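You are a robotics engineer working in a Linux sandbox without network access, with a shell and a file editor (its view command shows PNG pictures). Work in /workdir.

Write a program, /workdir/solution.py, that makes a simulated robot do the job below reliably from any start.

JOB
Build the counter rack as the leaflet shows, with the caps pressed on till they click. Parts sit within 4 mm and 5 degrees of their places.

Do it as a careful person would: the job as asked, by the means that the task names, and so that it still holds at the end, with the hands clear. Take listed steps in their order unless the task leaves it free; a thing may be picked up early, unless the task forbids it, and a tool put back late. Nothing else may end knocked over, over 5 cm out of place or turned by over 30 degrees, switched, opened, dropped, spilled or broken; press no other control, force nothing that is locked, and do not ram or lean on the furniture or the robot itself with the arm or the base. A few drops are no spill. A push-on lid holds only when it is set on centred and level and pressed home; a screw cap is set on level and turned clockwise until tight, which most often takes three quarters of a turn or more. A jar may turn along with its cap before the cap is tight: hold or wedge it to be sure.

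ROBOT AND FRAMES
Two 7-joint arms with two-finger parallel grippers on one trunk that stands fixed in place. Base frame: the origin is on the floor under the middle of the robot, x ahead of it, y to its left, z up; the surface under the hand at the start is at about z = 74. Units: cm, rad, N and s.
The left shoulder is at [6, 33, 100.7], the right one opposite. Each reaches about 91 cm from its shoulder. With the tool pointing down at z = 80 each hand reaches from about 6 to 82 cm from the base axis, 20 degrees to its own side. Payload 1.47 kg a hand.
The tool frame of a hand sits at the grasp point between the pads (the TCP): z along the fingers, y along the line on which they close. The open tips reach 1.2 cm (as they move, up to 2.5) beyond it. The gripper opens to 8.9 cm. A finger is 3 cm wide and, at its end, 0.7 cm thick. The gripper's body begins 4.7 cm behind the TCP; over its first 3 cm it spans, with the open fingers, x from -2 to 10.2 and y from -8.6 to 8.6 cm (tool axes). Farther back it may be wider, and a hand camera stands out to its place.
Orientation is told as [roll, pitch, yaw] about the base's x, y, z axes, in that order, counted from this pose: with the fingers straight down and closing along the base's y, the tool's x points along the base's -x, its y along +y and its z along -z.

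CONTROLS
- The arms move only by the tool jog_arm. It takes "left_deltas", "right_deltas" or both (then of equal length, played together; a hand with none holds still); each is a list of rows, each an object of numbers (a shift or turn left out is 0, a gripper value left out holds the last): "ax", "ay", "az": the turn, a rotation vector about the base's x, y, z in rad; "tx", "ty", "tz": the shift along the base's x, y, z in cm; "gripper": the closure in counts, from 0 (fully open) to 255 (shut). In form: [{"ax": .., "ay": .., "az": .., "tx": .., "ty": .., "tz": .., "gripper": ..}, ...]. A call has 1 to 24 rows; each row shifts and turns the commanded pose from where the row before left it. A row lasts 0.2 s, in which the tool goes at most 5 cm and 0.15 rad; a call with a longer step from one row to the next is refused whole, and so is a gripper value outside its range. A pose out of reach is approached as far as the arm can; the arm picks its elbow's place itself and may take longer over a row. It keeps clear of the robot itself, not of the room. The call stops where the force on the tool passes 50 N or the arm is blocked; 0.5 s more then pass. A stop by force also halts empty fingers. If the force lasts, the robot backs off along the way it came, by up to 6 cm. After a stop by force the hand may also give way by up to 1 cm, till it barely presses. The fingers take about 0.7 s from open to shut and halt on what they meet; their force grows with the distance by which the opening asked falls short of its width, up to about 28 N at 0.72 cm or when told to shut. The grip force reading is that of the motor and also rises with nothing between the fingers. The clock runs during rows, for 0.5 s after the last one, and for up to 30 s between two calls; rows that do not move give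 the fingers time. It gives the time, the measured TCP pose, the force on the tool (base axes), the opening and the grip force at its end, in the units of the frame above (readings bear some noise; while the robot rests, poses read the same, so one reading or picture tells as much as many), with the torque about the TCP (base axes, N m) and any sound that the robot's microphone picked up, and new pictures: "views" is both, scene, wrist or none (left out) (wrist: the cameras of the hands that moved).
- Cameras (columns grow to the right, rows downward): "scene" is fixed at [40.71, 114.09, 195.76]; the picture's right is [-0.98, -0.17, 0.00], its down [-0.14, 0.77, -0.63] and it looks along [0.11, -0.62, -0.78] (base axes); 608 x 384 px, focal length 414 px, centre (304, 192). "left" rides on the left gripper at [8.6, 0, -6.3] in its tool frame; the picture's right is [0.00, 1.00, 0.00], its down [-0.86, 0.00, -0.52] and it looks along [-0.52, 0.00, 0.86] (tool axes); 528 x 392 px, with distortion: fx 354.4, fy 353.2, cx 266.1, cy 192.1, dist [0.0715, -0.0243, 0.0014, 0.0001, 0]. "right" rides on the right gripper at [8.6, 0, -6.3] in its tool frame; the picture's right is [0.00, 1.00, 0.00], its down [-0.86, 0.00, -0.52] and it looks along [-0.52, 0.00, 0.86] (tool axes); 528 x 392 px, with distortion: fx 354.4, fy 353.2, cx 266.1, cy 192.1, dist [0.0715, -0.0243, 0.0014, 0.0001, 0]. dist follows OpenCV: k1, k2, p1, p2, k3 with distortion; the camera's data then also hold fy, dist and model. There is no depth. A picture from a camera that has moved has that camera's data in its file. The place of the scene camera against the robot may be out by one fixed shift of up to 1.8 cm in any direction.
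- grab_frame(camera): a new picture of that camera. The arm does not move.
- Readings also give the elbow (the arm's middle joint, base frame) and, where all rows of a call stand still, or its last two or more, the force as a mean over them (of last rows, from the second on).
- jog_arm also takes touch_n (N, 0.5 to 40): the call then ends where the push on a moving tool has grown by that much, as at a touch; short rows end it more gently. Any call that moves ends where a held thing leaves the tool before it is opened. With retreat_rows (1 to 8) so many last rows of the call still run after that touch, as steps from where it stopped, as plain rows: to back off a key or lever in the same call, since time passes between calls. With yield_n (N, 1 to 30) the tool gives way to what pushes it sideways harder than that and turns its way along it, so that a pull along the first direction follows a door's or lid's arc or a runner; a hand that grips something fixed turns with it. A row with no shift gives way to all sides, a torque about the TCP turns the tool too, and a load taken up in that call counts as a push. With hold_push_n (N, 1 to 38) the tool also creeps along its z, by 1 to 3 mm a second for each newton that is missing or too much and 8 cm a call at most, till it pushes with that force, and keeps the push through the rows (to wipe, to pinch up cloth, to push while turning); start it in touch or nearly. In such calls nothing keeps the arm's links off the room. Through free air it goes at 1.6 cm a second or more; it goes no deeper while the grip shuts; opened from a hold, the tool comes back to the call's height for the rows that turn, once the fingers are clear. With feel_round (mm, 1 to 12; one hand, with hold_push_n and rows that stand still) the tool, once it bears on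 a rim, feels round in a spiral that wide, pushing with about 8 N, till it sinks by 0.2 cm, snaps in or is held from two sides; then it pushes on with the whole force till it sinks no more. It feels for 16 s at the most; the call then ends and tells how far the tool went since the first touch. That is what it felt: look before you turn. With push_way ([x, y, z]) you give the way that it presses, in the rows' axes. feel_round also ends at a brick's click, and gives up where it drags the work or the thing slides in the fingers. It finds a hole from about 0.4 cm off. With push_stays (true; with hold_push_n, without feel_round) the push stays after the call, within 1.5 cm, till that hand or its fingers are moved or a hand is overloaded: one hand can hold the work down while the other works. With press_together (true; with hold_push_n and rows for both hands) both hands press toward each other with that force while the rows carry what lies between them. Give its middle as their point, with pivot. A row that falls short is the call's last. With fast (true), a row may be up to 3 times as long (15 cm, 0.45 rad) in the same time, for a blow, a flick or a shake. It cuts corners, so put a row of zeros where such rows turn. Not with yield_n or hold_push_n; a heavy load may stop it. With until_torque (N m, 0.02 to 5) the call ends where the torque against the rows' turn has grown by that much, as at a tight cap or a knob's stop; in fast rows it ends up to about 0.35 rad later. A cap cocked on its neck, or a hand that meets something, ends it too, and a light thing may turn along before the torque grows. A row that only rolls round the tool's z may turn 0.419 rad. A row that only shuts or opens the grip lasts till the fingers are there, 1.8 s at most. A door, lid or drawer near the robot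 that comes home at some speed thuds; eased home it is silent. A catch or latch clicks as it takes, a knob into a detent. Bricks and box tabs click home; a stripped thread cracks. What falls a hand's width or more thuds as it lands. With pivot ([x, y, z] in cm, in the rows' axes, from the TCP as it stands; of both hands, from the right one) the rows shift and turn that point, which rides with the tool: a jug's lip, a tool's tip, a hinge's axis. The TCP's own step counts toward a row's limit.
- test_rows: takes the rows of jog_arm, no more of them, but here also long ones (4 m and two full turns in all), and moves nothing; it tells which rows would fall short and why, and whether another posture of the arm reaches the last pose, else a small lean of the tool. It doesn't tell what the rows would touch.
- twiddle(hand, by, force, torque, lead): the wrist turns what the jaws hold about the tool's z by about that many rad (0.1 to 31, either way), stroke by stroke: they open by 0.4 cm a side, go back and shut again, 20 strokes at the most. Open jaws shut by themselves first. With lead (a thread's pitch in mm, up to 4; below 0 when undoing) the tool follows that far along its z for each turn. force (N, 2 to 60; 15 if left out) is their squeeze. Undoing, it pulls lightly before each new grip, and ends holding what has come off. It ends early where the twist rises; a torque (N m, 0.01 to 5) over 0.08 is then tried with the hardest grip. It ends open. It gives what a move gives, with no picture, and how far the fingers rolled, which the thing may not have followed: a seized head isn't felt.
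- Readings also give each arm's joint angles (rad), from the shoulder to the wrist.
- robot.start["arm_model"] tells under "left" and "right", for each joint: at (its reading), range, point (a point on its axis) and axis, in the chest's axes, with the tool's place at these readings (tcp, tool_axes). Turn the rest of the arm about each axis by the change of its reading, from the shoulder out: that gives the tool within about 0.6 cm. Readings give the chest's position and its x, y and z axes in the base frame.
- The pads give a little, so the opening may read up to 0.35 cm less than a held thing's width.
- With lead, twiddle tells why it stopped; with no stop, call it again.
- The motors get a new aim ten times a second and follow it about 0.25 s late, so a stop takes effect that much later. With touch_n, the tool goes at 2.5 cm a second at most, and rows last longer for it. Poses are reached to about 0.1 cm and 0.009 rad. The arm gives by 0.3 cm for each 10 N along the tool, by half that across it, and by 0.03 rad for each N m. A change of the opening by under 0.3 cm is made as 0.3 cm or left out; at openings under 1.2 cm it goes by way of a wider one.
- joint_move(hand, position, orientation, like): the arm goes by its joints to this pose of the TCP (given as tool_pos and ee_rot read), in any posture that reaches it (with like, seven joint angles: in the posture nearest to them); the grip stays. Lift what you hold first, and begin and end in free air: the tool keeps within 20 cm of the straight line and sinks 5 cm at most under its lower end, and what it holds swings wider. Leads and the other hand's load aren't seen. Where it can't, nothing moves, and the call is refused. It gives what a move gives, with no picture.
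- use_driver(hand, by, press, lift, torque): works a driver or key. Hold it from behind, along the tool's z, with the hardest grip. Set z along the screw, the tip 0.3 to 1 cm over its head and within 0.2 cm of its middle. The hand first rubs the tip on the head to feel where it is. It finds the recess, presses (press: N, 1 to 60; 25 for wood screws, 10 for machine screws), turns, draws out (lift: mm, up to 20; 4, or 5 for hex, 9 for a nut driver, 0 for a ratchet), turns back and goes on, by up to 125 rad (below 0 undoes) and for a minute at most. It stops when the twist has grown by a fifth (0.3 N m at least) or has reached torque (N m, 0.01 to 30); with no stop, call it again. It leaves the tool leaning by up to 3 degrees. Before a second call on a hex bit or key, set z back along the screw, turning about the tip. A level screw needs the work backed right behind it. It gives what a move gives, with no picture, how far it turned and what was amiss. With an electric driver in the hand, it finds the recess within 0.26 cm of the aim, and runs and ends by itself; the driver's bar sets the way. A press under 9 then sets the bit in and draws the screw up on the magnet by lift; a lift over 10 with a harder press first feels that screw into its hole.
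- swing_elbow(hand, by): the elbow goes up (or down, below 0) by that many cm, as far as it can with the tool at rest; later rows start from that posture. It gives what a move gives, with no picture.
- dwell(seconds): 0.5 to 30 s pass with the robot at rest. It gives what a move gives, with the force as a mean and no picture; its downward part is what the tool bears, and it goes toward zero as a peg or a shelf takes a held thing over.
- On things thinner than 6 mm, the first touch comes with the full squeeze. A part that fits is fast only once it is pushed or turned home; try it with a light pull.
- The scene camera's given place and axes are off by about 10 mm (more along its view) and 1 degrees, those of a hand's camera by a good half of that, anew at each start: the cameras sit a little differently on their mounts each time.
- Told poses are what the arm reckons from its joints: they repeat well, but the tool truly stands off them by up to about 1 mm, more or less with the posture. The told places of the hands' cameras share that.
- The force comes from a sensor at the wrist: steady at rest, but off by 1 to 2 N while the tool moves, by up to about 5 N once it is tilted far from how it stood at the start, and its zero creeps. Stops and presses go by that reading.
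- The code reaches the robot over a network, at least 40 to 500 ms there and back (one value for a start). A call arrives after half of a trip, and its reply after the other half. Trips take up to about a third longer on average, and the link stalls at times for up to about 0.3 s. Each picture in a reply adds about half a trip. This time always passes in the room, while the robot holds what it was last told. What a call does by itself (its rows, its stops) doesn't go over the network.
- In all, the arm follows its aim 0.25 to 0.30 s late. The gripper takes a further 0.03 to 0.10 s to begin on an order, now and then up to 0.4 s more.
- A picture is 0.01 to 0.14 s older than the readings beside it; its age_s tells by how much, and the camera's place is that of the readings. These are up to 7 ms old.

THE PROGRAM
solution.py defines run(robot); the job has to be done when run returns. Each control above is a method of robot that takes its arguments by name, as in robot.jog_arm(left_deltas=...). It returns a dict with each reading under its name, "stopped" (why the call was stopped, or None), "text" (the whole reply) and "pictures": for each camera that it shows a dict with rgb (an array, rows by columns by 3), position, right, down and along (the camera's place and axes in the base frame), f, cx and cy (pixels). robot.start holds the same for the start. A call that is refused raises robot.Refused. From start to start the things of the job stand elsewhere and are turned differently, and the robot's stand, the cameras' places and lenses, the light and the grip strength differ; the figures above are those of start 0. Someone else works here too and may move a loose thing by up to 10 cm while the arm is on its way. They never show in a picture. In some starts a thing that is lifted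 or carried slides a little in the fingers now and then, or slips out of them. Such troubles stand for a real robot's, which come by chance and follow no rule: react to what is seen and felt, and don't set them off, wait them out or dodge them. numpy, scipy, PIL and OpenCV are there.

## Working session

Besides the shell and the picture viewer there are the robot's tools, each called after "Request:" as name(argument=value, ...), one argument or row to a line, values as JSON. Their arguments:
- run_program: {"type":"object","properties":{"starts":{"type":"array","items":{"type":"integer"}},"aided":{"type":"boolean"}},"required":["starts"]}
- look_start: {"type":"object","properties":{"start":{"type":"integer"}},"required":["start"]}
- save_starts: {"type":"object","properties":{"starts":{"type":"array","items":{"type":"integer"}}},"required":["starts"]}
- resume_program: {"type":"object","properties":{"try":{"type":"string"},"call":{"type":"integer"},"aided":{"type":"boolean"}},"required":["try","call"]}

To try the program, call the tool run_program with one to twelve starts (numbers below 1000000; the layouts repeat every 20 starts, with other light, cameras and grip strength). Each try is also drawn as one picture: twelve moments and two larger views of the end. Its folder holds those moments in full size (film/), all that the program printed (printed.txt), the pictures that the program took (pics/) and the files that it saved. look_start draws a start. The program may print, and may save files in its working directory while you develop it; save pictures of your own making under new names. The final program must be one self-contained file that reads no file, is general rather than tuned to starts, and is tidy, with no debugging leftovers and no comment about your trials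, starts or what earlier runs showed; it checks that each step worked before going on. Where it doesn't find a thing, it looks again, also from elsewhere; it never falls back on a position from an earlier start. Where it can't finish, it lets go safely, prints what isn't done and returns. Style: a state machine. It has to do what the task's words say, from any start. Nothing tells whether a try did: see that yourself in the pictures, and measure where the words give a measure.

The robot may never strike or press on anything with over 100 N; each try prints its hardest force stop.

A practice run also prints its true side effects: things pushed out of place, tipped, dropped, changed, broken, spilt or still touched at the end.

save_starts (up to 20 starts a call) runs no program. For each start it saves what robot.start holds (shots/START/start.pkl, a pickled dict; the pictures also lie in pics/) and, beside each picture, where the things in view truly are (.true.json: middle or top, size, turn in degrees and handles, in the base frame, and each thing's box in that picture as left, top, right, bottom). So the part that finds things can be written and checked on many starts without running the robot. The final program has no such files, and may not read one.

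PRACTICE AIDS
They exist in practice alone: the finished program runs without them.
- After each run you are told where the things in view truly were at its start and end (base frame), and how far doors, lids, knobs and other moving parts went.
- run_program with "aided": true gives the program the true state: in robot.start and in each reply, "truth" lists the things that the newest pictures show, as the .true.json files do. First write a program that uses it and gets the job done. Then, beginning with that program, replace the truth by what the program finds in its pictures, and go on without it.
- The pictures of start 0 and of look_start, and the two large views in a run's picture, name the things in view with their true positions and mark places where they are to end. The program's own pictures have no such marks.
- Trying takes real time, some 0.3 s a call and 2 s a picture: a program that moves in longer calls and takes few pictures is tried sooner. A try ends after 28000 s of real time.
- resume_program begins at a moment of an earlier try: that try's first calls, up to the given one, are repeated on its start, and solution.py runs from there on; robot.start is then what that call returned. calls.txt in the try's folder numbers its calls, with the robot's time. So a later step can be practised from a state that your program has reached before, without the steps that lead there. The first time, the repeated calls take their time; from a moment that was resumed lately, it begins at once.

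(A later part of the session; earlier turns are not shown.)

```bash
cd /workdir && wc -l dev/src/*.py && cat dev/build.py && cat dev/src/00_head.py dev/src/10_geometry.py dev/src/20_kinematics.py
```

```text
   15 dev/src/00_head.py
   91 dev/src/10_geometry.py
  111 dev/src/20_kinematics.py
  156 dev/src/30_parts.py
   26 dev/src/35_hand.py
  110 dev/src/40_camera.py
  171 dev/src/45_fit.py
  137 dev/src/50_collision.py
  163 dev/src/52_detect.py
  120 dev/src/55_motion.py
  159 dev/src/60_robot.py
   80 dev/src/62_grasps.py
  154 dev/src/64_places.py
  143 dev/src/66_routes.py
 1636 total
import glob,sys
def source(upto=None):
    fs=sorted(glob.glob('/workdir/dev/src/*.py'))
    if upto: fs=[f for f in fs if f.split('/')[-1][:2]<=upto]
    return '\n\n\n'.join(open(f).read().strip('\n') for f in fs)+'\n'
if __name__=='__main__':
    extra=''.join('\n\n'+open(f).read() for f in sys.argv[1:])
    s=source()
    open('/workdir/dev/lib.py','w').write(s)
    open('/workdir/solution.py','w').write(s+extra)
"""Builds the counter rack: uprights, lower beams, lower deck, upper beams, upper deck, caps.

Lengths are in cm, angles in rad and poses are 4 x 4 matrices in the robot's base frame.
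"""
import itertools
import math
from collections import namedtuple
from enum import Enum, auto
from functools import cache

import cv2
import numpy as np
from scipy.sparse.csgraph import dijkstra
from scipy.spatial.distance import cdist
from scipy.spatial.transform import Rotation
# --------------------------------------------------------------------------------------
# Geometry
# --------------------------------------------------------------------------------------

X, Y, Z = np.eye(3)
DEG = math.pi / 180
TOOL_DOWN = np.diag([-1.0, 1.0, -1.0])


def norm(v):
    return np.sqrt(dot(v, v))


def dot(a, b):
    return np.einsum("...i,...i->...", a, b)


def cross(a, b):
    return np.stack([a[..., 1] * b[..., 2] - a[..., 2] * b[..., 1],
                     a[..., 2] * b[..., 0] - a[..., 0] * b[..., 2],
                     a[..., 0] * b[..., 1] - a[..., 1] * b[..., 0]], -1)


def unit(v):
    v = np.asarray(v, float)
    return v / np.maximum(norm(v), 1e-12)[..., None]


def wrap(angle):
    return (angle + math.pi) % (2 * math.pi) - math.pi


def turn(vector):
    """Rotation matrix of a rotation vector."""
    return Rotation.from_rotvec(vector).as_matrix()


def turn_vector(matrix):
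    return Rotation.from_matrix(matrix).as_rotvec()


def pose(position=(0, 0, 0), rotation=np.eye(3)):
    position, rotation = np.asarray(position, float), np.asarray(rotation, float)
    out = np.zeros(np.broadcast_shapes(position.shape[:-1], rotation.shape[:-2]) + (4, 4))
    out[..., :3, :3], out[..., :3, 3], out[..., 3, 3] = rotation, position, 1
    return out


def inverse(frame):
    back = np.swapaxes(frame[..., :3, :3], -1, -2)
    return pose(-(back @ frame[..., :3, 3:])[..., 0], back)


def apply(frame, points):
    return np.asarray(points, float) @ frame[:3, :3].T + frame[:3, 3]


def shifted(frame, shift):
    out = frame.copy()
    out[..., :3, 3] += shift
    return out


def turned(frame, vector, centre):
    """The frame after a turn about a point, both given in the base frame."""
    rotation = turn(vector)
    return pose(centre - rotation @ centre, rotation) @ frame


def difference(a, b):
    """Shift and rotation vector that take frame a to frame b."""
    return b[..., :3, 3] - a[..., :3, 3], turn_vector(b[..., :3, :3] @ np.swapaxes(a[..., :3, :3], -1, -2))


def between(a, b, share):
    shift, spin = difference(a, b)
    return pose(a[:3, 3] + share * shift, turn(share * spin) @ a[:3, :3])


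def axes_from(approach, closing):
    """Tool rotation with z along the approach and y along the closing line."""
    approach, closing = np.broadcast_arrays(unit(approach), unit(closing))
    return np.stack([cross(closing, approach), closing, approach], -1)


def heading(angle):
    return np.stack([np.cos(angle), np.sin(angle), np.zeros_like(angle, float)], -1)


def yaw_of(vector):
    return np.arctan2(vector[..., 1], vector[..., 0])
# --------------------------------------------------------------------------------------
# Arm kinematics
# --------------------------------------------------------------------------------------

def signed_angle(a, b, axis):
    return np.arctan2(dot(cross(a, b), axis), dot(a, b))


class Kinematics:
    """Forward and closed-form inverse kinematics of one arm, from the robot's own arm model."""

    def __init__(self, model, chest):
        self.zero = np.array(model["at"])
        self.low, self.high = np.array(model["range"]).T
        self.points = apply(chest, model["point"])
        self.axes = unit(np.array(model["axis"]) @ chest[:3, :3].T)
        tool_axes = Rotation.from_matrix(np.array(model["tool_axes"]).T).as_matrix()
        self.tool = chest @ pose(model["tcp"], tool_axes)
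        self.skews = np.array([np.cross(np.eye(3), axis) for axis in self.axes])
        self.shoulder, elbow, wrist = self.points[[0, 3, 4]]
        self.upper, self.fore = norm(elbow - self.shoulder), norm(wrist - elbow)
        self.upper_lean = signed_angle(elbow - self.shoulder, self.axes[2], self.axes[3])
        self.fore_lean = signed_angle(wrist - elbow, self.axes[4], self.axes[3])
        self.bend = np.sign(signed_angle(elbow - self.shoulder, wrist - elbow, self.axes[3]))
        self.wrist_in_tool = apply(inverse(self.tool), wrist)
        self.axes_in_tool = self.axes[5:] @ self.tool[:3, :3]
        self.offset = self.zero - self.angles_between(self.axes, self.tool[:3, 1])

    @staticmethod
    def angles_between(axes, closing):
        """Each joint's angle, up to a constant, from the axes on either side of it."""
        before = np.concatenate([np.broadcast_to(X, axes[..., :1, :].shape), axes[..., :-1, :]], -2)
        after = np.concatenate([axes[..., 1:, :], closing[..., None, :]], -2)
        return signed_angle(before, after, axes)

    def frames(self, joints):
        """Points on the seven axes, the axes and the tool pose for each row of joint angles."""
        change = np.atleast_2d(joints) - self.zero
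        count = len(change)
        sines, versines = np.sin(change)[..., None, None], 1 - np.cos(change)[..., None, None]
        steps = np.eye(3) + sines * self.skews + versines * (self.skews @ self.skews)
        points, axes = np.empty((count, 7, 3)), np.empty((count, 7, 3))
        rotation, point = np.broadcast_to(np.eye(3), (count, 3, 3)), self.points[0]
        links = np.diff(np.vstack([self.points, self.tool[:3, 3]]), axis=0)
        for k in range(7):
            rotation = rotation @ steps[:, k]
            points[:, k], axes[:, k] = point, rotation @ self.axes[k]
            point = point + rotation @ links[k]
        return points, axes, pose(point, rotation @ self.tool[:3, :3])

    def forward(self, joints):
        return self.frames(joints)[2][0]

    def solve(self, tools, samples=60, margin=0.12):
        """All postures for the tool poses, sampled over the last joint: (pose index, joints)."""
        tools = tools.reshape(-1, 4, 4)
        last = np.linspace(self.low[6] + margin, self.high[6] - margin, samples)
        back = turn(np.outer(self.zero[6] - last, self.axes_in_tool[1]))
        rotations = tools[:, :3, :3]
        spans = (np.einsum("nij,kj->nki", rotations, back @ self.wrist_in_tool)
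                 + (tools[:, :3, 3] - self.shoulder)[:, None])
        lengths = norm(spans)
        index, sample = np.nonzero((lengths < self.upper + self.fore - 0.02) & (lengths > 15))
        length = lengths[index, sample]
        line = spans[index, sample] / length[:, None]
        axis6 = np.einsum("nij,nj->ni", rotations[index], (back @ self.axes_in_tool[0])[sample])
        spread = self.upper ** 2 - self.fore ** 2
        upper = self.upper_lean - self.bend * np.arccos((length ** 2 + spread) / (2 * length * self.upper))
        fore = self.fore_lean + self.bend * np.arccos((length ** 2 - spread) / (2 * length * self.fore))
        along = dot(axis6, line)
        share = -along / (np.tan(fore) * np.sqrt(np.maximum(1 - along ** 2, 1e-9)))
        keep = np.tile(np.nonzero(np.abs(share) < 1)[0], 4)
        index, line, axis6, upper, fore, share = (v[keep] for v in (index, line, axis6, upper, fore, share))
        swivel, flip = np.repeat([[1, 1], [1, -1], [-1, 1], [-1, -1]], len(keep) // 4, 0).T
        across = unit(axis6 - along[keep, None] * line)
        side = share[:, None] * across + (swivel * np.sqrt(1 - share ** 2))[:, None] * cross(line, across)
        axes = np.empty((len(keep), 7, 3))
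        axes[:, 0] = self.axes[0]
        axes[:, 2] = np.cos(upper)[:, None] * line + np.sin(upper)[:, None] * side
        axes[:, 1] = flip[:, None] * unit(cross(axes[:, 0], axes[:, 2]))
        axes[:, 3] = cross(line, side)
        axes[:, 4] = np.cos(fore)[:, None] * line + np.sin(fore)[:, None] * side
        axes[:, 5] = axis6
        axes[:, 6] = rotations[index] @ self.axes_in_tool[1]
        middle = (self.low + self.high) / 2
        joints = middle + wrap(self.angles_between(axes, rotations[index, :, 1]) + self.offset - middle)
        good = self.slack(joints) > margin - 1e-3
        return index[good], joints[good]

    def slack(self, joints):
        """Distance to the nearest joint limit."""
        return np.minimum(joints - self.low, self.high - joints).min(-1)

    def jacobian(self, joints, reach=30.0):
        """Tool poses and Jacobians, with shifts counted in units of the given reach."""
        points, axes, tools = self.frames(joints)
        linear = cross(axes, tools[:, None, :3, 3] - points) / reach
        return tools, np.concatenate([linear, axes], -1).transpose(0, 2, 1)

    def follow(self, joints, tools, rounds=3, reach=30.0):
        """The nearest postures that reach the tool poses, and by how much each falls short."""
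        joints = np.array(joints, float, ndmin=2)
        for k in range(rounds + 1):
            now, jacobian = self.jacobian(joints, reach)
            shift, spin = difference(now, tools)
            error = np.concatenate([shift / reach, spin], -1)
            if k == rounds:
                return joints, norm(error) * reach
            transposed = jacobian.transpose(0, 2, 1)
            step = (transposed @ np.linalg.solve(jacobian @ transposed + 2e-4 * np.eye(6), error[..., None]))[..., 0]
            joints = joints + step / np.maximum(1, np.abs(step).max(-1, keepdims=True) / 0.4)
```

```bash
cd /workdir && cat dev/src/30_parts.py dev/src/35_hand.py dev/src/40_camera.py
```

```text
# --------------------------------------------------------------------------------------
# The parts, as unions of boxes
# --------------------------------------------------------------------------------------

TABLE = 74.0
GREEN, BLUE, DARK, LIGHT, WOOD = range(5)
CORNERS = np.array(list(itertools.product((-1.0, 1.0), repeat=3)))


def span(x, y, z):
    """A box from its extent along each axis: a (low, high) pair, or a width about zero."""
    return [(-v / 2, v / 2) if np.isscalar(v) else (min(v), max(v)) for v in (x, y, z)]


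def walls(outer, inner, z, centre=(0.0, 0.0)):
    """Four boxes round a rectangular opening."""
    (ox, oy), (ix, iy) = np.broadcast_to(outer, 2) / 2, np.broadcast_to(inner, 2) / 2
    boxes = [span((s * ix, s * ox), 2 * oy, z) for s in (-1, 1)] + [span(2 * ix, (s * iy, s * oy), z) for s in (-1, 1)]
    return list(np.array(boxes) + np.array([*centre, 0.0])[:, None])


def box_corners(boxes):
    return boxes.mean(2)[:, None] + CORNERS * np.diff(boxes)[:, None, :, 0] / 2


def quarter_turns(*axes_and_counts):
    """Rotations by so many quarter turns about each axis."""
    return [turn(axis * count * math.pi / 2) for axis, counts in axes_and_counts for count in counts]


class Shape:
    """Boxes to look at, coarser boxes to keep clear of, and sample points on the edges.

    Turns in symmetry leave the shape as it is; turns in alike leave it much the same to look at.
    """

    def __init__(self, name, colour, boxes, hull=None, bevel=0.0, slots=(), symmetry=(), alike=()):
        self.name, self.colour, self.bevel = name, colour, bevel
        self.boxes = np.array(boxes, float)
        self.hull = self.boxes if hull is None else np.array(hull, float)
        self.bounds = np.stack([self.boxes[:, :, 0].min(0), self.boxes[:, :, 1].max(0)], -1)
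        self.middle = Z * self.bounds[2].mean()
        self.corners = box_corners(self.hull).reshape(-1, 3)
        self.symmetry, self.alike = ([pose(self.middle - rotation @ self.middle, rotation) for rotation in (np.eye(3), *turns)]
                                     for turns in (symmetry, alike))
        samples = [*self.edge_samples(), *self.slot_samples(slots)]
        self.points, self.normals, self.owner = (np.array(column) for column in zip(*samples))
        self.printed = self.owner < 0
        self.tangents = cross(self.normals[:, 0], self.normals[:, 1])

    def contains(self, points):
        inside = (points[:, None] > self.boxes[..., 0]) & (points[:, None] < self.boxes[..., 1])
        return inside.all(2).any(1)

    def edge_samples(self):
        """Points on the outward edges of the union, with the normals of the two faces there."""
        for (number, box), axis, sides in itertools.product(enumerate(self.boxes), range(3), np.ndindex(2, 2)):
            length = box[axis, 1] - box[axis, 0]
            if length < 0.45:
                continue
            count = int(np.clip(round(2.2 * math.sqrt(length) + 0.3 * length), 2, 18))
            line, faces = np.empty((count, 3)), np.zeros((2, 3))
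            line[:, axis] = box[axis, 0] + length * (np.arange(count) + 0.5) / count
            for k, side in enumerate(sides):
                other = (axis + 1 + k) % 3
                line[:, other], faces[k, other] = box[other, side], 2 * side - 1
            probes = [faces[0] + faces[1], faces[0] - faces[1], faces[1] - faces[0]]
            for point in line[~np.any([self.contains(line + 0.02 * probe) for probe in probes], 0)]:
                yield point, faces, number

    def resting(self, frame, height):
        """The frame, raised or lowered until the shape's lowest corner is at the height."""
        return shifted(frame, Z * (height - apply(frame, self.corners)[:, 2].min()))

    @staticmethod
    def slot_samples(slots):
        """Points round the dark slots, with the face's normal and the way out of the slot."""
        for centre, way in itertools.product(slots, (X, -X, Z, -Z)):
            yield centre + way * (0.2, 0, 0.5), np.array([Y * np.sign(centre[1]), way]), -1


HALF_TURNS = quarter_turns((Z, [2]))

PLATE, SOCKET_TOP = 1.2, 3.8
SOCKETS = [(x, y) for x in (-13.5, 13.5) for y in (-6.5, 6.5)]
PLINTH = Shape(
    "plinth", DARK,
    [span(32, 18, (0, PLATE))]
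    + [b for s in SOCKETS for b in walls(2.9, 2.1, (PLATE, 3.55), s) + walls(2.9, 2.5, (3.55, SOCKET_TOP), s)],
    hull=[span(32, 18, (0, PLATE))] + [span((x - 1.45, x + 1.45), (y - 1.45, y + 1.45), (PLATE, SOCKET_TOP))
                                       for x, y in SOCKETS],
    bevel=0.04, symmetry=HALF_TURNS)

POST, POST_HEIGHT = 2.0, 21.5
POCKET_FLOORS, POCKET_DEPTH = (5.1, 15.6), 2.8
UPRIGHT = Shape(
    "upright", LIGHT,
    [span(POST, POST, (0, POST_HEIGHT - 0.15)), span(1.7, 1.7, (POST_HEIGHT - 0.15, POST_HEIGHT))]
    + [span((1, 2.4), 0.86, (z - 0.5, z)) for z in POCKET_FLOORS]
    + [span((1, 2.4), (s * 0.43, s * 0.84), (z - 0.5, z + 2.55)) for z in POCKET_FLOORS for s in (-1, 1)]
    + [span((1, 2.2), (s * 0.68, s * 0.84), (z + 2.55, z + POCKET_DEPTH)) for z in POCKET_FLOORS for s in (-1, 1)],
    hull=[span(POST, POST, (0, POST_HEIGHT))] + [span((1, 2.4), 1.7, (z - 0.5, z + POCKET_DEPTH)) for z in POCKET_FLOORS],
    slots=[np.array([x, y, 4.6 + 2.7 * k]) for x in (-0.37, 0.37) for y in (-1, 1) for k in range(6)],
    alike=quarter_turns((Z, [1, 2, 3]), (X, [2]), (Y, [2]), (unit(X + Y), [2]), (unit(X - Y), [2])))

TONGUE_DROP, BEAM_TOP = 0.9, 1.1
BEAM = Shape(
    "beam", BLUE,
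    [span(21.95, 1.4, 2 * BEAM_TOP)] + [span((s * 10.975, s * 12.4), 0.8, (-TONGUE_DROP, BEAM_TOP)) for s in (-1, 1)],
    bevel=0.04, symmetry=HALF_TURNS, alike=quarter_turns((X, [1, 2, 3])))

RIB, DECK_TOP = 0.7, 2.8
DECK_TRAY = [span(21.6, 14.4, (RIB, RIB + 0.3))] + walls((21.6, 14.4), (21.0, 13.8), (RIB + 0.3, DECK_TOP))
DECK = Shape(
    "deck", LIGHT, DECK_TRAY + [span(20, (s * 5.25, s * 5.65), (0, RIB)) for s in (-1, 1)],
    hull=DECK_TRAY + [span(20, 11.3, (0, RIB))], bevel=0.12, symmetry=HALF_TURNS, alike=quarter_turns((X, [2])))

CAP_WIDTH, CAP_HEIGHT, CAP_DEPTH = 2.7, 1.8, 1.4
CAP = Shape(
    "cap", DARK,
    [span(CAP_WIDTH, CAP_WIDTH, (CAP_DEPTH, CAP_HEIGHT))] + walls(CAP_WIDTH, 2.1, (0, CAP_DEPTH)),
    hull=[span(CAP_WIDTH, CAP_WIDTH, (0, CAP_HEIGHT))], bevel=0.08,
    symmetry=quarter_turns((Z, [1, 2, 3])), alike=quarter_turns((X, [1, 2, 3]), (Y, [1, 3])))

HOLDER = Shape(
    "holder", WOOD,
    [span(25, 7, (0, 0.7))] + [b for x in (-9.6, -3.2, 3.2, 9.6) for b in walls(3.8, 2.3, (0.7, 3), (x, 0))],
    hull=[span(25, 7, (0, 0.7)), span(23, 3.8, (0.7, 3))], symmetry=HALF_TURNS)

LEAFLET_LEAN = turn(-54 * DEG * Y)
LEAFLET = Shape(
    "leaflet", LIGHT, [span(12, 42, 0.3)],
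    hull=[span((-6, 27), 42.4, 0.3), span((1, 9), 42.4, (-8, 0)), span((9, 27), 42.4, (-12, 0))])

BAR = Shape("bar", LIGHT, [span(POST, POST, (0, POST_HEIGHT))])


class Part:
    """A thing in the room, where it is believed to be."""

    def __init__(self, shape, frame):
        self.shape, self.frame = shape, frame
        self.done = False

    @property
    def level(self):
        """Whether it rests squarely on the table."""
        return np.abs(self.frame[2, :3]).max() > 0.99999 and abs(apply(self.frame, self.shape.corners)[:, 2].min() - TABLE) < 0.01

    @property
    def centre(self):
        return apply(self.frame, self.shape.middle)

    @property
    def blocker(self):
        return self.frame, self.shape.hull
# --------------------------------------------------------------------------------------
# The hand, as boxes in the tool frame
# --------------------------------------------------------------------------------------

FULL_OPENING = 8.89
CAMERA = pose((8.6, 0, -6.3), np.stack([Y, cross(unit((-0.5175, 0, 0.8557)), Y), unit((-0.5175, 0, 0.8557))], 1))
PALM = np.array([span((-2.4, 2.8), 10.5, (-8.0, -4.6)), span((-3.8, 3.8), 10.5, (-18.0, -8.0)),
                 span((-5.9, -3.3), 3.6, (-13.2, -8.3)), span((7.3, 11.2), 2.8, (-10.9, -6.2)),
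                 span((3.6, 7.6), 1.2, (-13.5, -9.3))])


def tip_reach(opening):
    """How far the finger tips stand beyond the grasp point."""
    return math.sqrt(5.5 ** 2 - (opening / 2 - 0.9) ** 2) - 3.0


def finger_boxes(opening, widest=None):
    """Tips, fingers and knuckles, over the whole travel between two openings."""
    widest = opening if widest is None else widest
    inner, outer = opening / 2, widest / 2
    far, near = tip_reach(opening), tip_reach(widest)
    elbow = 0.65 * widest / FULL_OPENING
    pieces = [(2.0, 0.72, (near - 0.8, far)), (2.9, 0.72, (near - 1.5, far - 0.7)),
              (3.2, 1.45, (near - 4.2, far - 1.4)), (2.9, 2.7, (near - 5.6, far - 3.9)),
              (2.0, 5.2 - 1.3 * elbow, (near - 7.6 - 4.6 * elbow, far - 5.3))]
    return np.array([span(width, (s * inner, s * (outer + thick)), z) for width, thick, z in pieces for s in (-1, 1)])
# --------------------------------------------------------------------------------------
# Pictures
# --------------------------------------------------------------------------------------

def ramp(value, low, high):
    return np.clip((value - low) / (high - low), 0, 1)


def sample(image, pixels):
    """Bilinear look-up at pixel places given as rows by columns by 2."""
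    return cv2.remap(image, np.asarray(pixels, np.float32), None, cv2.INTER_LINEAR, borderMode=cv2.BORDER_REPLICATE)


class Camera:
    """What has been learnt about one hand camera: its mounting error and how it shows the table."""

    def __init__(self):
        self.error = pose()
        self.table_tone = np.array([0.14, 0.0, 4.9])

    def classify(self, rgb):
        """For each pixel, how much it looks green, blue, dark, light and wooden."""
        logs = np.log(cv2.GaussianBlur(rgb.astype(np.float32), (0, 0), 0.7) + 8)
        red, green, blue = cv2.split(logs)
        tone = cv2.merge([green - (red + blue) / 2, (blue - red) / 2, (red + green + blue) / 3])
        coarse = cv2.blur(tone, (5, 5))[::4, ::4].reshape(-1, 3)
        table = coarse[(coarse[:, 0] > 0.085) & (np.abs(coarse[:, 1]) < 0.16) & (coarse[:, 2] > 3.9)]
        if len(table) > 0.04 * len(coarse):
            self.table_tone = np.array([*np.median(table[:, :2], 0), np.percentile(table[:, 2], 55)])
        greenness, blueness, brightness = cv2.split(tone - self.table_tone.astype(np.float32))
        blue, wood = ramp(blueness, 0.12, 0.24), ramp(-blueness, 0.12, 0.22)
        green = (1 - blue - wood) * ramp(greenness / self.table_tone[0], -0.6, -0.3) * ramp(brightness, -1.0, -0.75)
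        plain = 1 - blue - wood - green
        dark, light = plain * ramp(-brightness, 0.17, 0.37), plain * ramp(brightness, -0.52, -0.32)
        return [layer.astype(np.float32) for layer in (green, blue, dark, light, wood)]


def pierces(start, ends, boxes):
    """Whether the lines from one start to the ends pass through any of the boxes."""
    rays = ends - start
    rays = np.where(np.abs(rays) < 1e-9, 1e-9, rays)[:, None]
    a, b = (boxes[:, :, 0] - start) / rays, (boxes[:, :, 1] - start) / rays
    enter, leave = np.minimum(a, b).max(2), np.maximum(a, b).min(2)
    return ((enter < leave) & (enter < 1) & (leave > 0)).any(1)


class Lens:
    """The geometry of a picture: where it was taken and how points project into it."""

    def __init__(self, told, focal, centre, distortion, size, camera, blockers=()):
        self.told, self.focal, self.centre, self.distortion, self.size = told, focal, centre, distortion, size
        self.camera, self.blockers, self.error = camera, list(blockers), pose()

    @property
    def frame(self):
        return self.told @ self.camera.error @ self.error

    def project(self, points):
        """Pixel places of points; points behind or far beside the camera land outside the picture."""
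        local = apply(inverse(self.frame), points)
        depth = np.maximum(local[..., 2], 0.5)
        x, y = np.clip(local[..., 0] / depth, -3, 3), np.clip(local[..., 1] / depth, -3, 3)
        k1, k2, p1, p2, k3 = self.distortion
        r2 = np.minimum(x * x + y * y, 1.2)
        gain = 1 + r2 * (k1 + r2 * (k2 + r2 * k3))
        pixels = np.stack([x * gain + 2 * p1 * x * y + p2 * (r2 + 2 * x * x),
                           y * gain + 2 * p2 * x * y + p1 * (r2 + 2 * y * y)], -1) * self.focal + self.centre
        return np.where(local[..., 2:] > 0.5, pixels, -5000.0)

    def holds(self, pixels, margin=2):
        return ((pixels > margin) & (pixels < self.size - 1 - margin)).all(-1)

    def unblocked(self, points, blockers=()):
        """Whether each point is in plain sight; a blocker is a frame with boxes in it."""
        eye = self.frame[:3, 3]
        free = np.ones(len(points), bool)
        if not len(points):
            return free
        middle = points.mean(0)
        ray, spread = middle - eye, norm(points - middle).max()
        for frame, boxes in [*self.blockers, *blockers]:
            low, high = boxes[:, :, 0].min(0), boxes[:, :, 1].max(0)
            offset = apply(frame, (low + high) / 2) - eye
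            if norm(offset - np.clip(offset @ ray / (ray @ ray), 0, 1) * ray) < spread + norm(high - low) / 2:
                back = inverse(frame)
                free[free] = ~pierces(apply(back, eye), apply(back, points[free]), boxes)
        return free


class View(Lens):
    """A picture with its colour classes."""

    def __init__(self, picture, camera, blockers=()):
        axes = np.stack([picture["right"], picture["down"], picture["along"]], 1)
        self.rgb = np.ascontiguousarray(np.asarray(picture["rgb"])[..., :3], np.float32)
        super().__init__(pose(picture["position"], Rotation.from_matrix(axes).as_matrix()),
                         np.array([picture["f"], picture.get("fy", picture["f"])]),
                         np.array([picture["cx"], picture["cy"]]) - 0.5,
                         np.array(picture.get("dist", np.zeros(5)), float),
                         np.array(self.rgb.shape[1::-1]), camera, blockers)
        self.classes = camera.classify(self.rgb)

    def cover(self, blockers):
        """Which pixels the boxes cover."""
        mask = np.zeros(self.rgb.shape[:2], np.uint8)
        for frame, boxes in blockers:
            for pixels in self.project(apply(frame, box_corners(boxes))):
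                if pixels.min() > -4000:
                    cv2.fillConvexPoly(mask, cv2.convexHull(pixels.astype(np.int32)), 1)
        return mask
```

```bash
cd /workdir && cat dev/src/45_fit.py dev/src/50_collision.py
```

```text
# --------------------------------------------------------------------------------------
# Fitting a part's edges to pictures
# --------------------------------------------------------------------------------------

Trace = namedtuple("Trace", "index points slopes offsets weights outline")
Fit = namedtuple("Fit", "frame support count spread")

COLOUR_AXES = np.array([[0.33, 0.34, 0.33], [-1.0, 2.0, -1.0], [-0.6, 0.0, 0.6]], np.float32).T
PROFILE_STEP = 0.5
CANDIDATES = 4


def visible_edges(lens, shape, frame, blockers):
    """The edge samples that a camera sees: their numbers, places, outward ways and outline flags."""
    points, normals = apply(frame, shape.points), shape.normals @ frame[:3, :3].T
    rays = unit(lens.frame[:3, 3] - points)
    facing = dot(normals, rays[:, None])
    facing[shape.printed] = facing[shape.printed, :1] - 0.15
    index = np.nonzero((facing.max(1) > 0.1) & lens.holds(lens.project(points), 4))[0]
    points, normals, rays, facing = points[index], normals[index], rays[index], facing[index]
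    corner = normals.sum(1)
    free = lens.unblocked(points + 0.03 * corner, [(frame, shape.boxes), *blockers])
    outline = facing.min(1) < 0.0
    outward = unit(cross(cross(normals[:, 0], normals[:, 1]), rays))
    outward *= np.where(dot(outward, np.where(shape.printed[index, None], normals[:, 1], corner)) < 0, -1, 1)[:, None]
    bulge = np.where(outline[:, None], outward, corner / math.sqrt(2))
    points = points + shape.bevel * (bulge - corner)
    return index[free], points[free], outward[free], outline[free]


def trace(view, shape, frame, blockers, reach):
    """Looks across each visible edge of the model for edges in the picture, up to reach pixels off."""
    index, points, outward, outline = visible_edges(view, shape, frame, blockers)
    if not len(index):
        return None
    pixels = view.project(points)
    gradients = (view.project(points[:, None] + 0.01 * np.eye(3)) - pixels[:, None]) / 0.01
    along = unit(np.einsum("ni,nij->nj", shape.tangents[index] @ frame[:3, :3].T, gradients))
    across = along[:, ::-1] * (1, -1)
    slopes = np.einsum("nij,nj->ni", gradients, across)
    sign = np.where(dot(slopes, outward) < 0, -1, 1)[:, None]
    across, slopes = across * sign, slopes * sign

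    steps = np.arange(-reach - 2, reach + 2.01, PROFILE_STEP)
    line = pixels[:, None] + steps[:, None] * across[:, None]
    profile = sum(sample(view.rgb, line + shift * along[:, None]) for shift in (-1.6, -0.5, 0.5, 1.6)) / 4 @ COLOUR_AXES
    profile[..., 1:] = cv2.blur(np.ascontiguousarray(profile[..., 1:]), (3, 1)) * 0.6
    change = norm(profile[:, 4:] + profile[:, 3:-1] - profile[:, 1:-3] - profile[:, :-4])
    level = profile[:, 2:-2, 0] + 25
    before, peak, after = change[:, :-2], change[:, 1:-1], change[:, 2:]
    contrast = np.where((peak > before) & (peak >= after) & view.holds(line[:, 3:-3], 1), peak / level[:, 1:-1], 0)
    best = np.argsort(-contrast, 1)[:, :CANDIDATES]
    before, peak, after, contrast = (np.take_along_axis(v, best, 1) for v in (before, peak, after, contrast))
    offsets = steps[3:-3][best] + PROFILE_STEP * np.clip((after - before) / (4 * peak - 2 * (before + after) + 1e-6), -1, 1)

    own = view.classes[shape.colour]
    inner, outer = (sample(own, pixels[:, None] + (offsets + side)[..., None] * across[:, None]) for side in (-1.6, 1.8))
    likeness = np.where(outline[:, None], (0.15 + 0.85 * inner) * (1 - 0.35 * outer), 0.08 + 0.62 * inner * outer)
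    brightening = np.take_along_axis(profile[:, 5:-1, 0] - profile[:, 1:-5, 0], best, 1) > 0
    likeness = np.where(shape.printed[index, None], brightening * ramp(contrast, 0.1, 0.3), likeness)
    weights = contrast ** 2 / (contrast ** 2 + 0.11 ** 2) * likeness
    return Trace(index, points, slopes, offsets, weights, outline)


def motion_slopes(found, centre):
    """Pixels of edge shift for each unit of shift of the part and of turn about the centre."""
    return np.hstack([found.slopes, cross(found.points - centre, found.slopes)])


def associate(offsets, weights, predicted, blur):
    """Soft choice among the picture's edges: for each sample its weight, aim and degree of match."""
    match = weights * np.exp(-0.5 * ((offsets - predicted[..., None]) / blur) ** 2)
    total = match.sum(-1)
    return total / (total + 0.12), (match * offsets).sum(-1) / (total + 1e-12), match.max(-1)


def moved(frame, step, centre):
    return shifted(turned(frame, step[3:], centre), step[:3])


def on_table(shift, spin):
    """The ways in which a thing that rests on a level surface can be off."""
    return np.diag([shift, shift, 0, 0, 0, spin])[:, [0, 1, 5]]


def any_way(shift, spin):
    return np.diag([shift] * 3 + [spin] * 3)


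def fit_pose(views, shape, frame, freedom, blockers=(), reaches=(8, 3), centre=None, starts=24):
    """Moves the model onto the pictures' edges.

    The columns of freedom are the ways in which the pose may be off, each as long as is to be
    expected. The result tells how well the edges match and what uncertainty is left.
    """
    centre = apply(frame, shape.middle) if centre is None else centre
    random = np.random.default_rng(0)
    size = freedom.shape[1]
    state, result = np.zeros(size), Fit(frame, 0.0, 0, freedom)
    for number, reach in enumerate(reaches):
        now = moved(frame, freedom @ state, centre)
        found = [t for t in (trace(view, shape, now, blockers, reach) for view in views) if t]
        if sum(len(t.index) for t in found) < 8:
            return Fit(now, 0.0, 0, freedom)
        slopes = np.vstack([motion_slopes(t, centre + (freedom @ state)[:3]) for t in found]) @ freedom
        offsets, weights = np.vstack([t.offsets for t in found]), np.vstack([t.weights for t in found])
        telling = np.concatenate([np.where(t.outline | shape.printed[t.index], 1.0, 0.2) for t in found])
        products = (slopes[:, :, None] * slopes[:, None]).reshape(len(slopes), -1)
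        steps = random.normal(size=(starts if number == 0 else max(1, starts // 4), size))
        steps *= np.minimum(1, 0.5 * reach / (np.abs(steps @ slopes.T).mean(1, keepdims=True) + 1e-9))
        steps[0] = 0
        for blur in np.geomspace(max(0.3 * reach, 0.9), 0.7, 9 if reach > 3 else 5):
            share, aim, _ = associate(offsets, weights, steps @ slopes.T, blur)
            share /= (1.5 * blur) ** 2
            information = (share @ products).reshape(-1, size, size) + np.eye(size)
            steps = np.linalg.solve(information, ((share * aim) @ slopes - state)[..., None])[..., 0]
        match = associate(offsets, weights, steps @ slopes.T, 0.8)[2]
        best = np.argmax(match.sum(1) - 0.4 * dot(steps + state, steps + state))
        state = state + steps[best]
        result = Fit(moved(frame, freedom @ state, centre), match[best] @ telling / telling.sum(), telling.sum(),
                     freedom @ np.linalg.cholesky(np.linalg.inv(information[best])))
    return result


Unknown = namedtuple("Unknown", "part freedom centre")


def adjust(views, unknowns, scenery, reaches, wobbles=None, mounting=0.0):
    """Refines the poses of several parts together with the pictures' own small errors.

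    With mounting above zero, the cameras' mountings are refined too.
    """
    cameras = list({id(view.camera): view.camera for view in views}.values())
    wobbles = [0.05] * len(views) if wobbles is None else wobbles
    freedoms = ([any_way(mounting, 0.024 * mounting)] * len(cameras) + [any_way(w, 0.024 * w) for w in wobbles]
                + [unknown.freedom for unknown in unknowns])
    ends = np.cumsum([freedom.shape[1] for freedom in freedoms])
    columns = np.split(np.arange(ends[-1]), ends[:-1])
    first_view, first_part = len(cameras), len(cameras) + len(views)
    parts = [unknown.part for unknown in unknowns]
    everything = parts + [part for part in scenery if part not in parts]
    state = np.zeros(ends[-1])
    for reach in reaches:
        blocks = []
        for (v, view), (p, (part, _, centre)) in itertools.product(enumerate(views), enumerate(unknowns)):
            found = trace(view, part.shape, part.frame, [other.blocker for other in everything if other is not part], reach)
            if found:
                eye = -motion_slopes(found, view.frame[:3, 3]) @ np.kron(np.eye(2), view.frame[:3, :3])
                owners = cameras.index(view.camera), first_view + v, first_part + p
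                slopes = [motion @ freedoms[k] for motion, k in zip((eye, eye, motion_slopes(found, centre)), owners)]
                blocks.append((np.concatenate([columns[k] for k in owners]), np.hstack(slopes), found))
        step = np.zeros_like(state)
        for blur in np.geomspace(max(0.4 * reach, 0.9), 0.7, 7):
            information, pull = np.eye(len(state)), -state
            for used, slopes, found in blocks:
                share, aim, _ = associate(found.offsets, found.weights, slopes @ step[used], blur)
                weighted = slopes.T * share / (1.5 * blur) ** 2
                information[np.ix_(used, used)] += weighted @ slopes
                pull[used] += weighted @ aim
            step = np.linalg.solve(information, pull)
        state = state + step
        changes = [freedom @ step[used] for freedom, used in zip(freedoms, columns)]
        for owner, change in zip([*cameras, *views], changes):
            owner.error = owner.error @ pose(change[:3], turn(change[3:]))
        for (part, _, centre), change in zip(unknowns, changes[first_part:]):
            part.frame = moved(part.frame, change, centre)


def calibrate(views, parts, scenery, reaches):
    """Refines the cameras' mountings on parts that rest on the table."""
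    adjust(views, [Unknown(part, on_table(1.0, 0.1), part.centre) for part in parts], scenery, reaches, mounting=0.5)
# --------------------------------------------------------------------------------------
# Distances between the robot and the things round it
# --------------------------------------------------------------------------------------

FAR = 4.0
Solid = namedtuple("Solid", "centres axes halves")


def solid(frame, boxes):
    """Boxes given in a frame, as centres, axes and half sizes in the parent frame."""
    return Solid(apply(frame, boxes.mean(2)), np.broadcast_to(frame[:3, :3], (len(boxes), 3, 3)),
                 np.diff(boxes)[..., 0] / 2)


def merged(solids):
    return Solid(*(np.concatenate(column) for column in zip(solid(pose(), np.zeros((0, 3, 2))), *solids)))


def grown(boxes, margin):
    return boxes + (-margin, margin)


def point_gaps(points, things):
    """Distance from each point to each box."""
    local = points @ things.axes.transpose(1, 0, 2).reshape(3, -1) - np.einsum("mi,mij->mj", things.centres, things.axes).ravel()
    return norm(np.maximum(np.abs(local) - things.halves.ravel(), 0).reshape(len(points), len(things.halves), 3))


def near(things, points, reach):
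    """The boxes that may come within reach of the points."""
    extent = np.einsum("mij,mj->mi", np.abs(things.axes), things.halves) + reach
    keep = ((things.centres + extent > points.min(0)) & (things.centres - extent < points.max(0))).all(1)
    return Solid(*(column[keep] for column in things))


def box_gaps(a, b):
    """Separation of boxes, pair by pair, along the best of their fifteen axes."""
    relative = a.axes.transpose(0, 2, 1) @ b.axes
    size = np.abs(relative)
    offset = np.einsum("nij,ni->nj", a.axes, b.centres - a.centres)
    gap = np.maximum((np.abs(offset) - a.halves - np.einsum("nij,nj->ni", size, b.halves)).max(1),
                     (np.abs(np.einsum("nij,ni->nj", relative, offset)) - b.halves
                      - np.einsum("nij,ni->nj", size, a.halves)).max(1))
    one, two = [1, 2, 0], [2, 0, 1]
    apart = (np.abs(offset[:, two, None] * relative[:, one] - offset[:, one, None] * relative[:, two])
             - a.halves[:, one, None] * size[:, two] - a.halves[:, two, None] * size[:, one]
             - b.halves[:, None, one] * size[:, :, two] - b.halves[:, None, two] * size[:, :, one])
    length = np.sqrt(np.maximum(1 - size ** 2, 1e-9))
    return np.maximum(gap, np.where(length > 0.02, apart / length, -FAR).max((1, 2)))


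def table_gaps(frames, body):
    """For each frame, how high over the table it carries the body's lowest corner."""
    depth = dot(np.abs(np.einsum("nj,bjk->nbk", frames[:, 2, :3], body.axes)), body.halves)
    return (frames[:, 2, :3] @ body.centres.T - depth).min(1) + frames[:, 2, 3] - TABLE


def body_gaps(frames, body, things):
    """For each frame, the least distance from the body's boxes, carried by it, to the things."""
    if len(frames) > 200 or not len(frames):
        return np.concatenate([np.zeros(0), *(body_gaps(frames[k:k + 200], body, things) for k in range(0, len(frames), 200))])
    centres = np.einsum("nij,bj->nbi", frames[:, :3, :3], body.centres) + frames[:, None, :3, 3]
    gaps, radii = np.full(len(frames), FAR), norm(body.halves)
    things = near(things, centres.reshape(-1, 3), radii.max() + FAR)
    if len(things.centres):
        rough = point_gaps(centres.reshape(-1, 3), things).reshape(len(frames), len(radii), -1)
        limit = np.minimum(gaps, (rough - body.halves.min(1)[:, None]).min((1, 2)))
        n, b, m = np.nonzero(rough - radii[:, None] < np.maximum(limit, 0)[:, None, None])
        own = Solid(centres[n, b], frames[n, :3, :3] @ body.axes[b], body.halves[b])
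        np.minimum.at(gaps, n, box_gaps(own, Solid(*(column[m] for column in things))))
    return gaps


def hand_boxes(opening, widest=None):
    return np.vstack([grown(PALM, 0.25), finger_boxes(opening, widest)])


def hand_solid(opening, widest=None):
    return solid(pose(), hand_boxes(opening, widest))


LINK_RADII = np.array([10.0, 7.5, 7.0, 7.0, 7.0, 7.0, 7.0, 6.3, 5.5, 5.0, 4.6, 4.8, 5.0, 5.2, 4.4, 4.4, 4.6, 5.2])
MOVING_BALLS, FORE_BALLS, BODY_BALLS = slice(2, None), slice(9, None), slice(0, 12)


def link_balls(points, axes, tools):
    """Centres of balls that enclose the arm from the shoulder to the gripper's flange."""
    shoulder, elbow, wrist, hinge = points[:, 0], points[:, 3], points[:, 4], axes[:, 5]
    upper = axes[:, 2] * dot(axes[:, 2], elbow - shoulder)[:, None]
    fore = axes[:, 4] * dot(axes[:, 4], wrist - elbow)[:, None]
    tcp, approach = tools[:, :3, 3], tools[:, :3, 2]
    return np.stack([shoulder, shoulder + 0.3 * upper, shoulder + 0.55 * upper, shoulder + 0.8 * upper,
                     elbow + 4 * axes[:, 3], elbow - 4 * axes[:, 3], (elbow + wrist) / 2 - 0.41 * fore,
                     wrist - 0.72 * fore, wrist - 0.56 * fore, wrist - 0.41 * fore - 2 * hinge,
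                     wrist - 0.28 * fore - 5 * hinge, wrist - 0.14 * fore - 7 * hinge, wrist - 7 * hinge, wrist,
                     tcp - 18 * approach, tcp - 22 * approach, tcp - 26.5 * approach,
                     (wrist + tcp - 23.5 * approach) / 2], 1)


class Space:
    """The room as one arm meets it: the table, the things, the trunk and the other arm."""

    ARM_MARGIN = 0.7

    def __init__(self, kinematics, things, balls, radii):
        self.kinematics, self.things, self.balls, self.radii = kinematics, things, balls, radii

    def hand_gaps(self, tools, body):
        return np.minimum(body_gaps(tools, body, self.things), table_gaps(tools, body))

    def arm_gaps(self, joints, body):
        """Least distance of the arm from everything, and of the hand and its load from the robot."""
        gaps = [self.batch_gaps(joints[k:k + 200], body) for k in range(0, len(joints), 200)]
        return np.concatenate([np.zeros(0), *gaps])

    def batch_gaps(self, joints, body):
        points, axes, tools = self.kinematics.frames(joints)
        centres = link_balls(points, axes, tools)
        moving, radii = centres[:, MOVING_BALLS], LINK_RADII[MOVING_BALLS] + self.ARM_MARGIN
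        gaps = np.minimum(FAR, (moving[..., 2] - radii).min(1) - TABLE)
        things = near(self.things, moving.reshape(-1, 3), radii.max() + FAR)
        if len(things.centres):
            apart = point_gaps(moving.reshape(-1, 3), things).min(1).reshape(len(tools), -1)
            gaps = np.minimum(gaps, (apart - radii).min(1))
        apart = cdist(moving.reshape(-1, 3), self.balls) - self.radii
        gaps = np.minimum(gaps, (apart.min(1).reshape(len(tools), -1) - radii).min(1))
        folded = norm(centres[:, FORE_BALLS, None] - centres[:, None, :2]) - LINK_RADII[:2]
        gaps = np.minimum(gaps, (folded.min(2) - LINK_RADII[FORE_BALLS]).min(1))
        others = np.concatenate([np.broadcast_to(self.balls, (len(tools),) + self.balls.shape), centres[:, BODY_BALLS]], 1)
        local = (others - tools[:, None, :3, 3]) @ tools[:, :3, :3]
        reach = np.r_[self.radii, LINK_RADII[BODY_BALLS]]
        posture, ball = np.nonzero(norm(local) - reach < (norm(body.centres) + norm(body.halves)).max() + FAR)
        np.minimum.at(gaps, posture, point_gaps(local[posture, ball], body).min(1) - reach[ball])
        return gaps

    def gaps(self, joints, body):
        return np.minimum(self.arm_gaps(joints, body), self.hand_gaps(self.kinematics.frames(joints)[2], body))
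```

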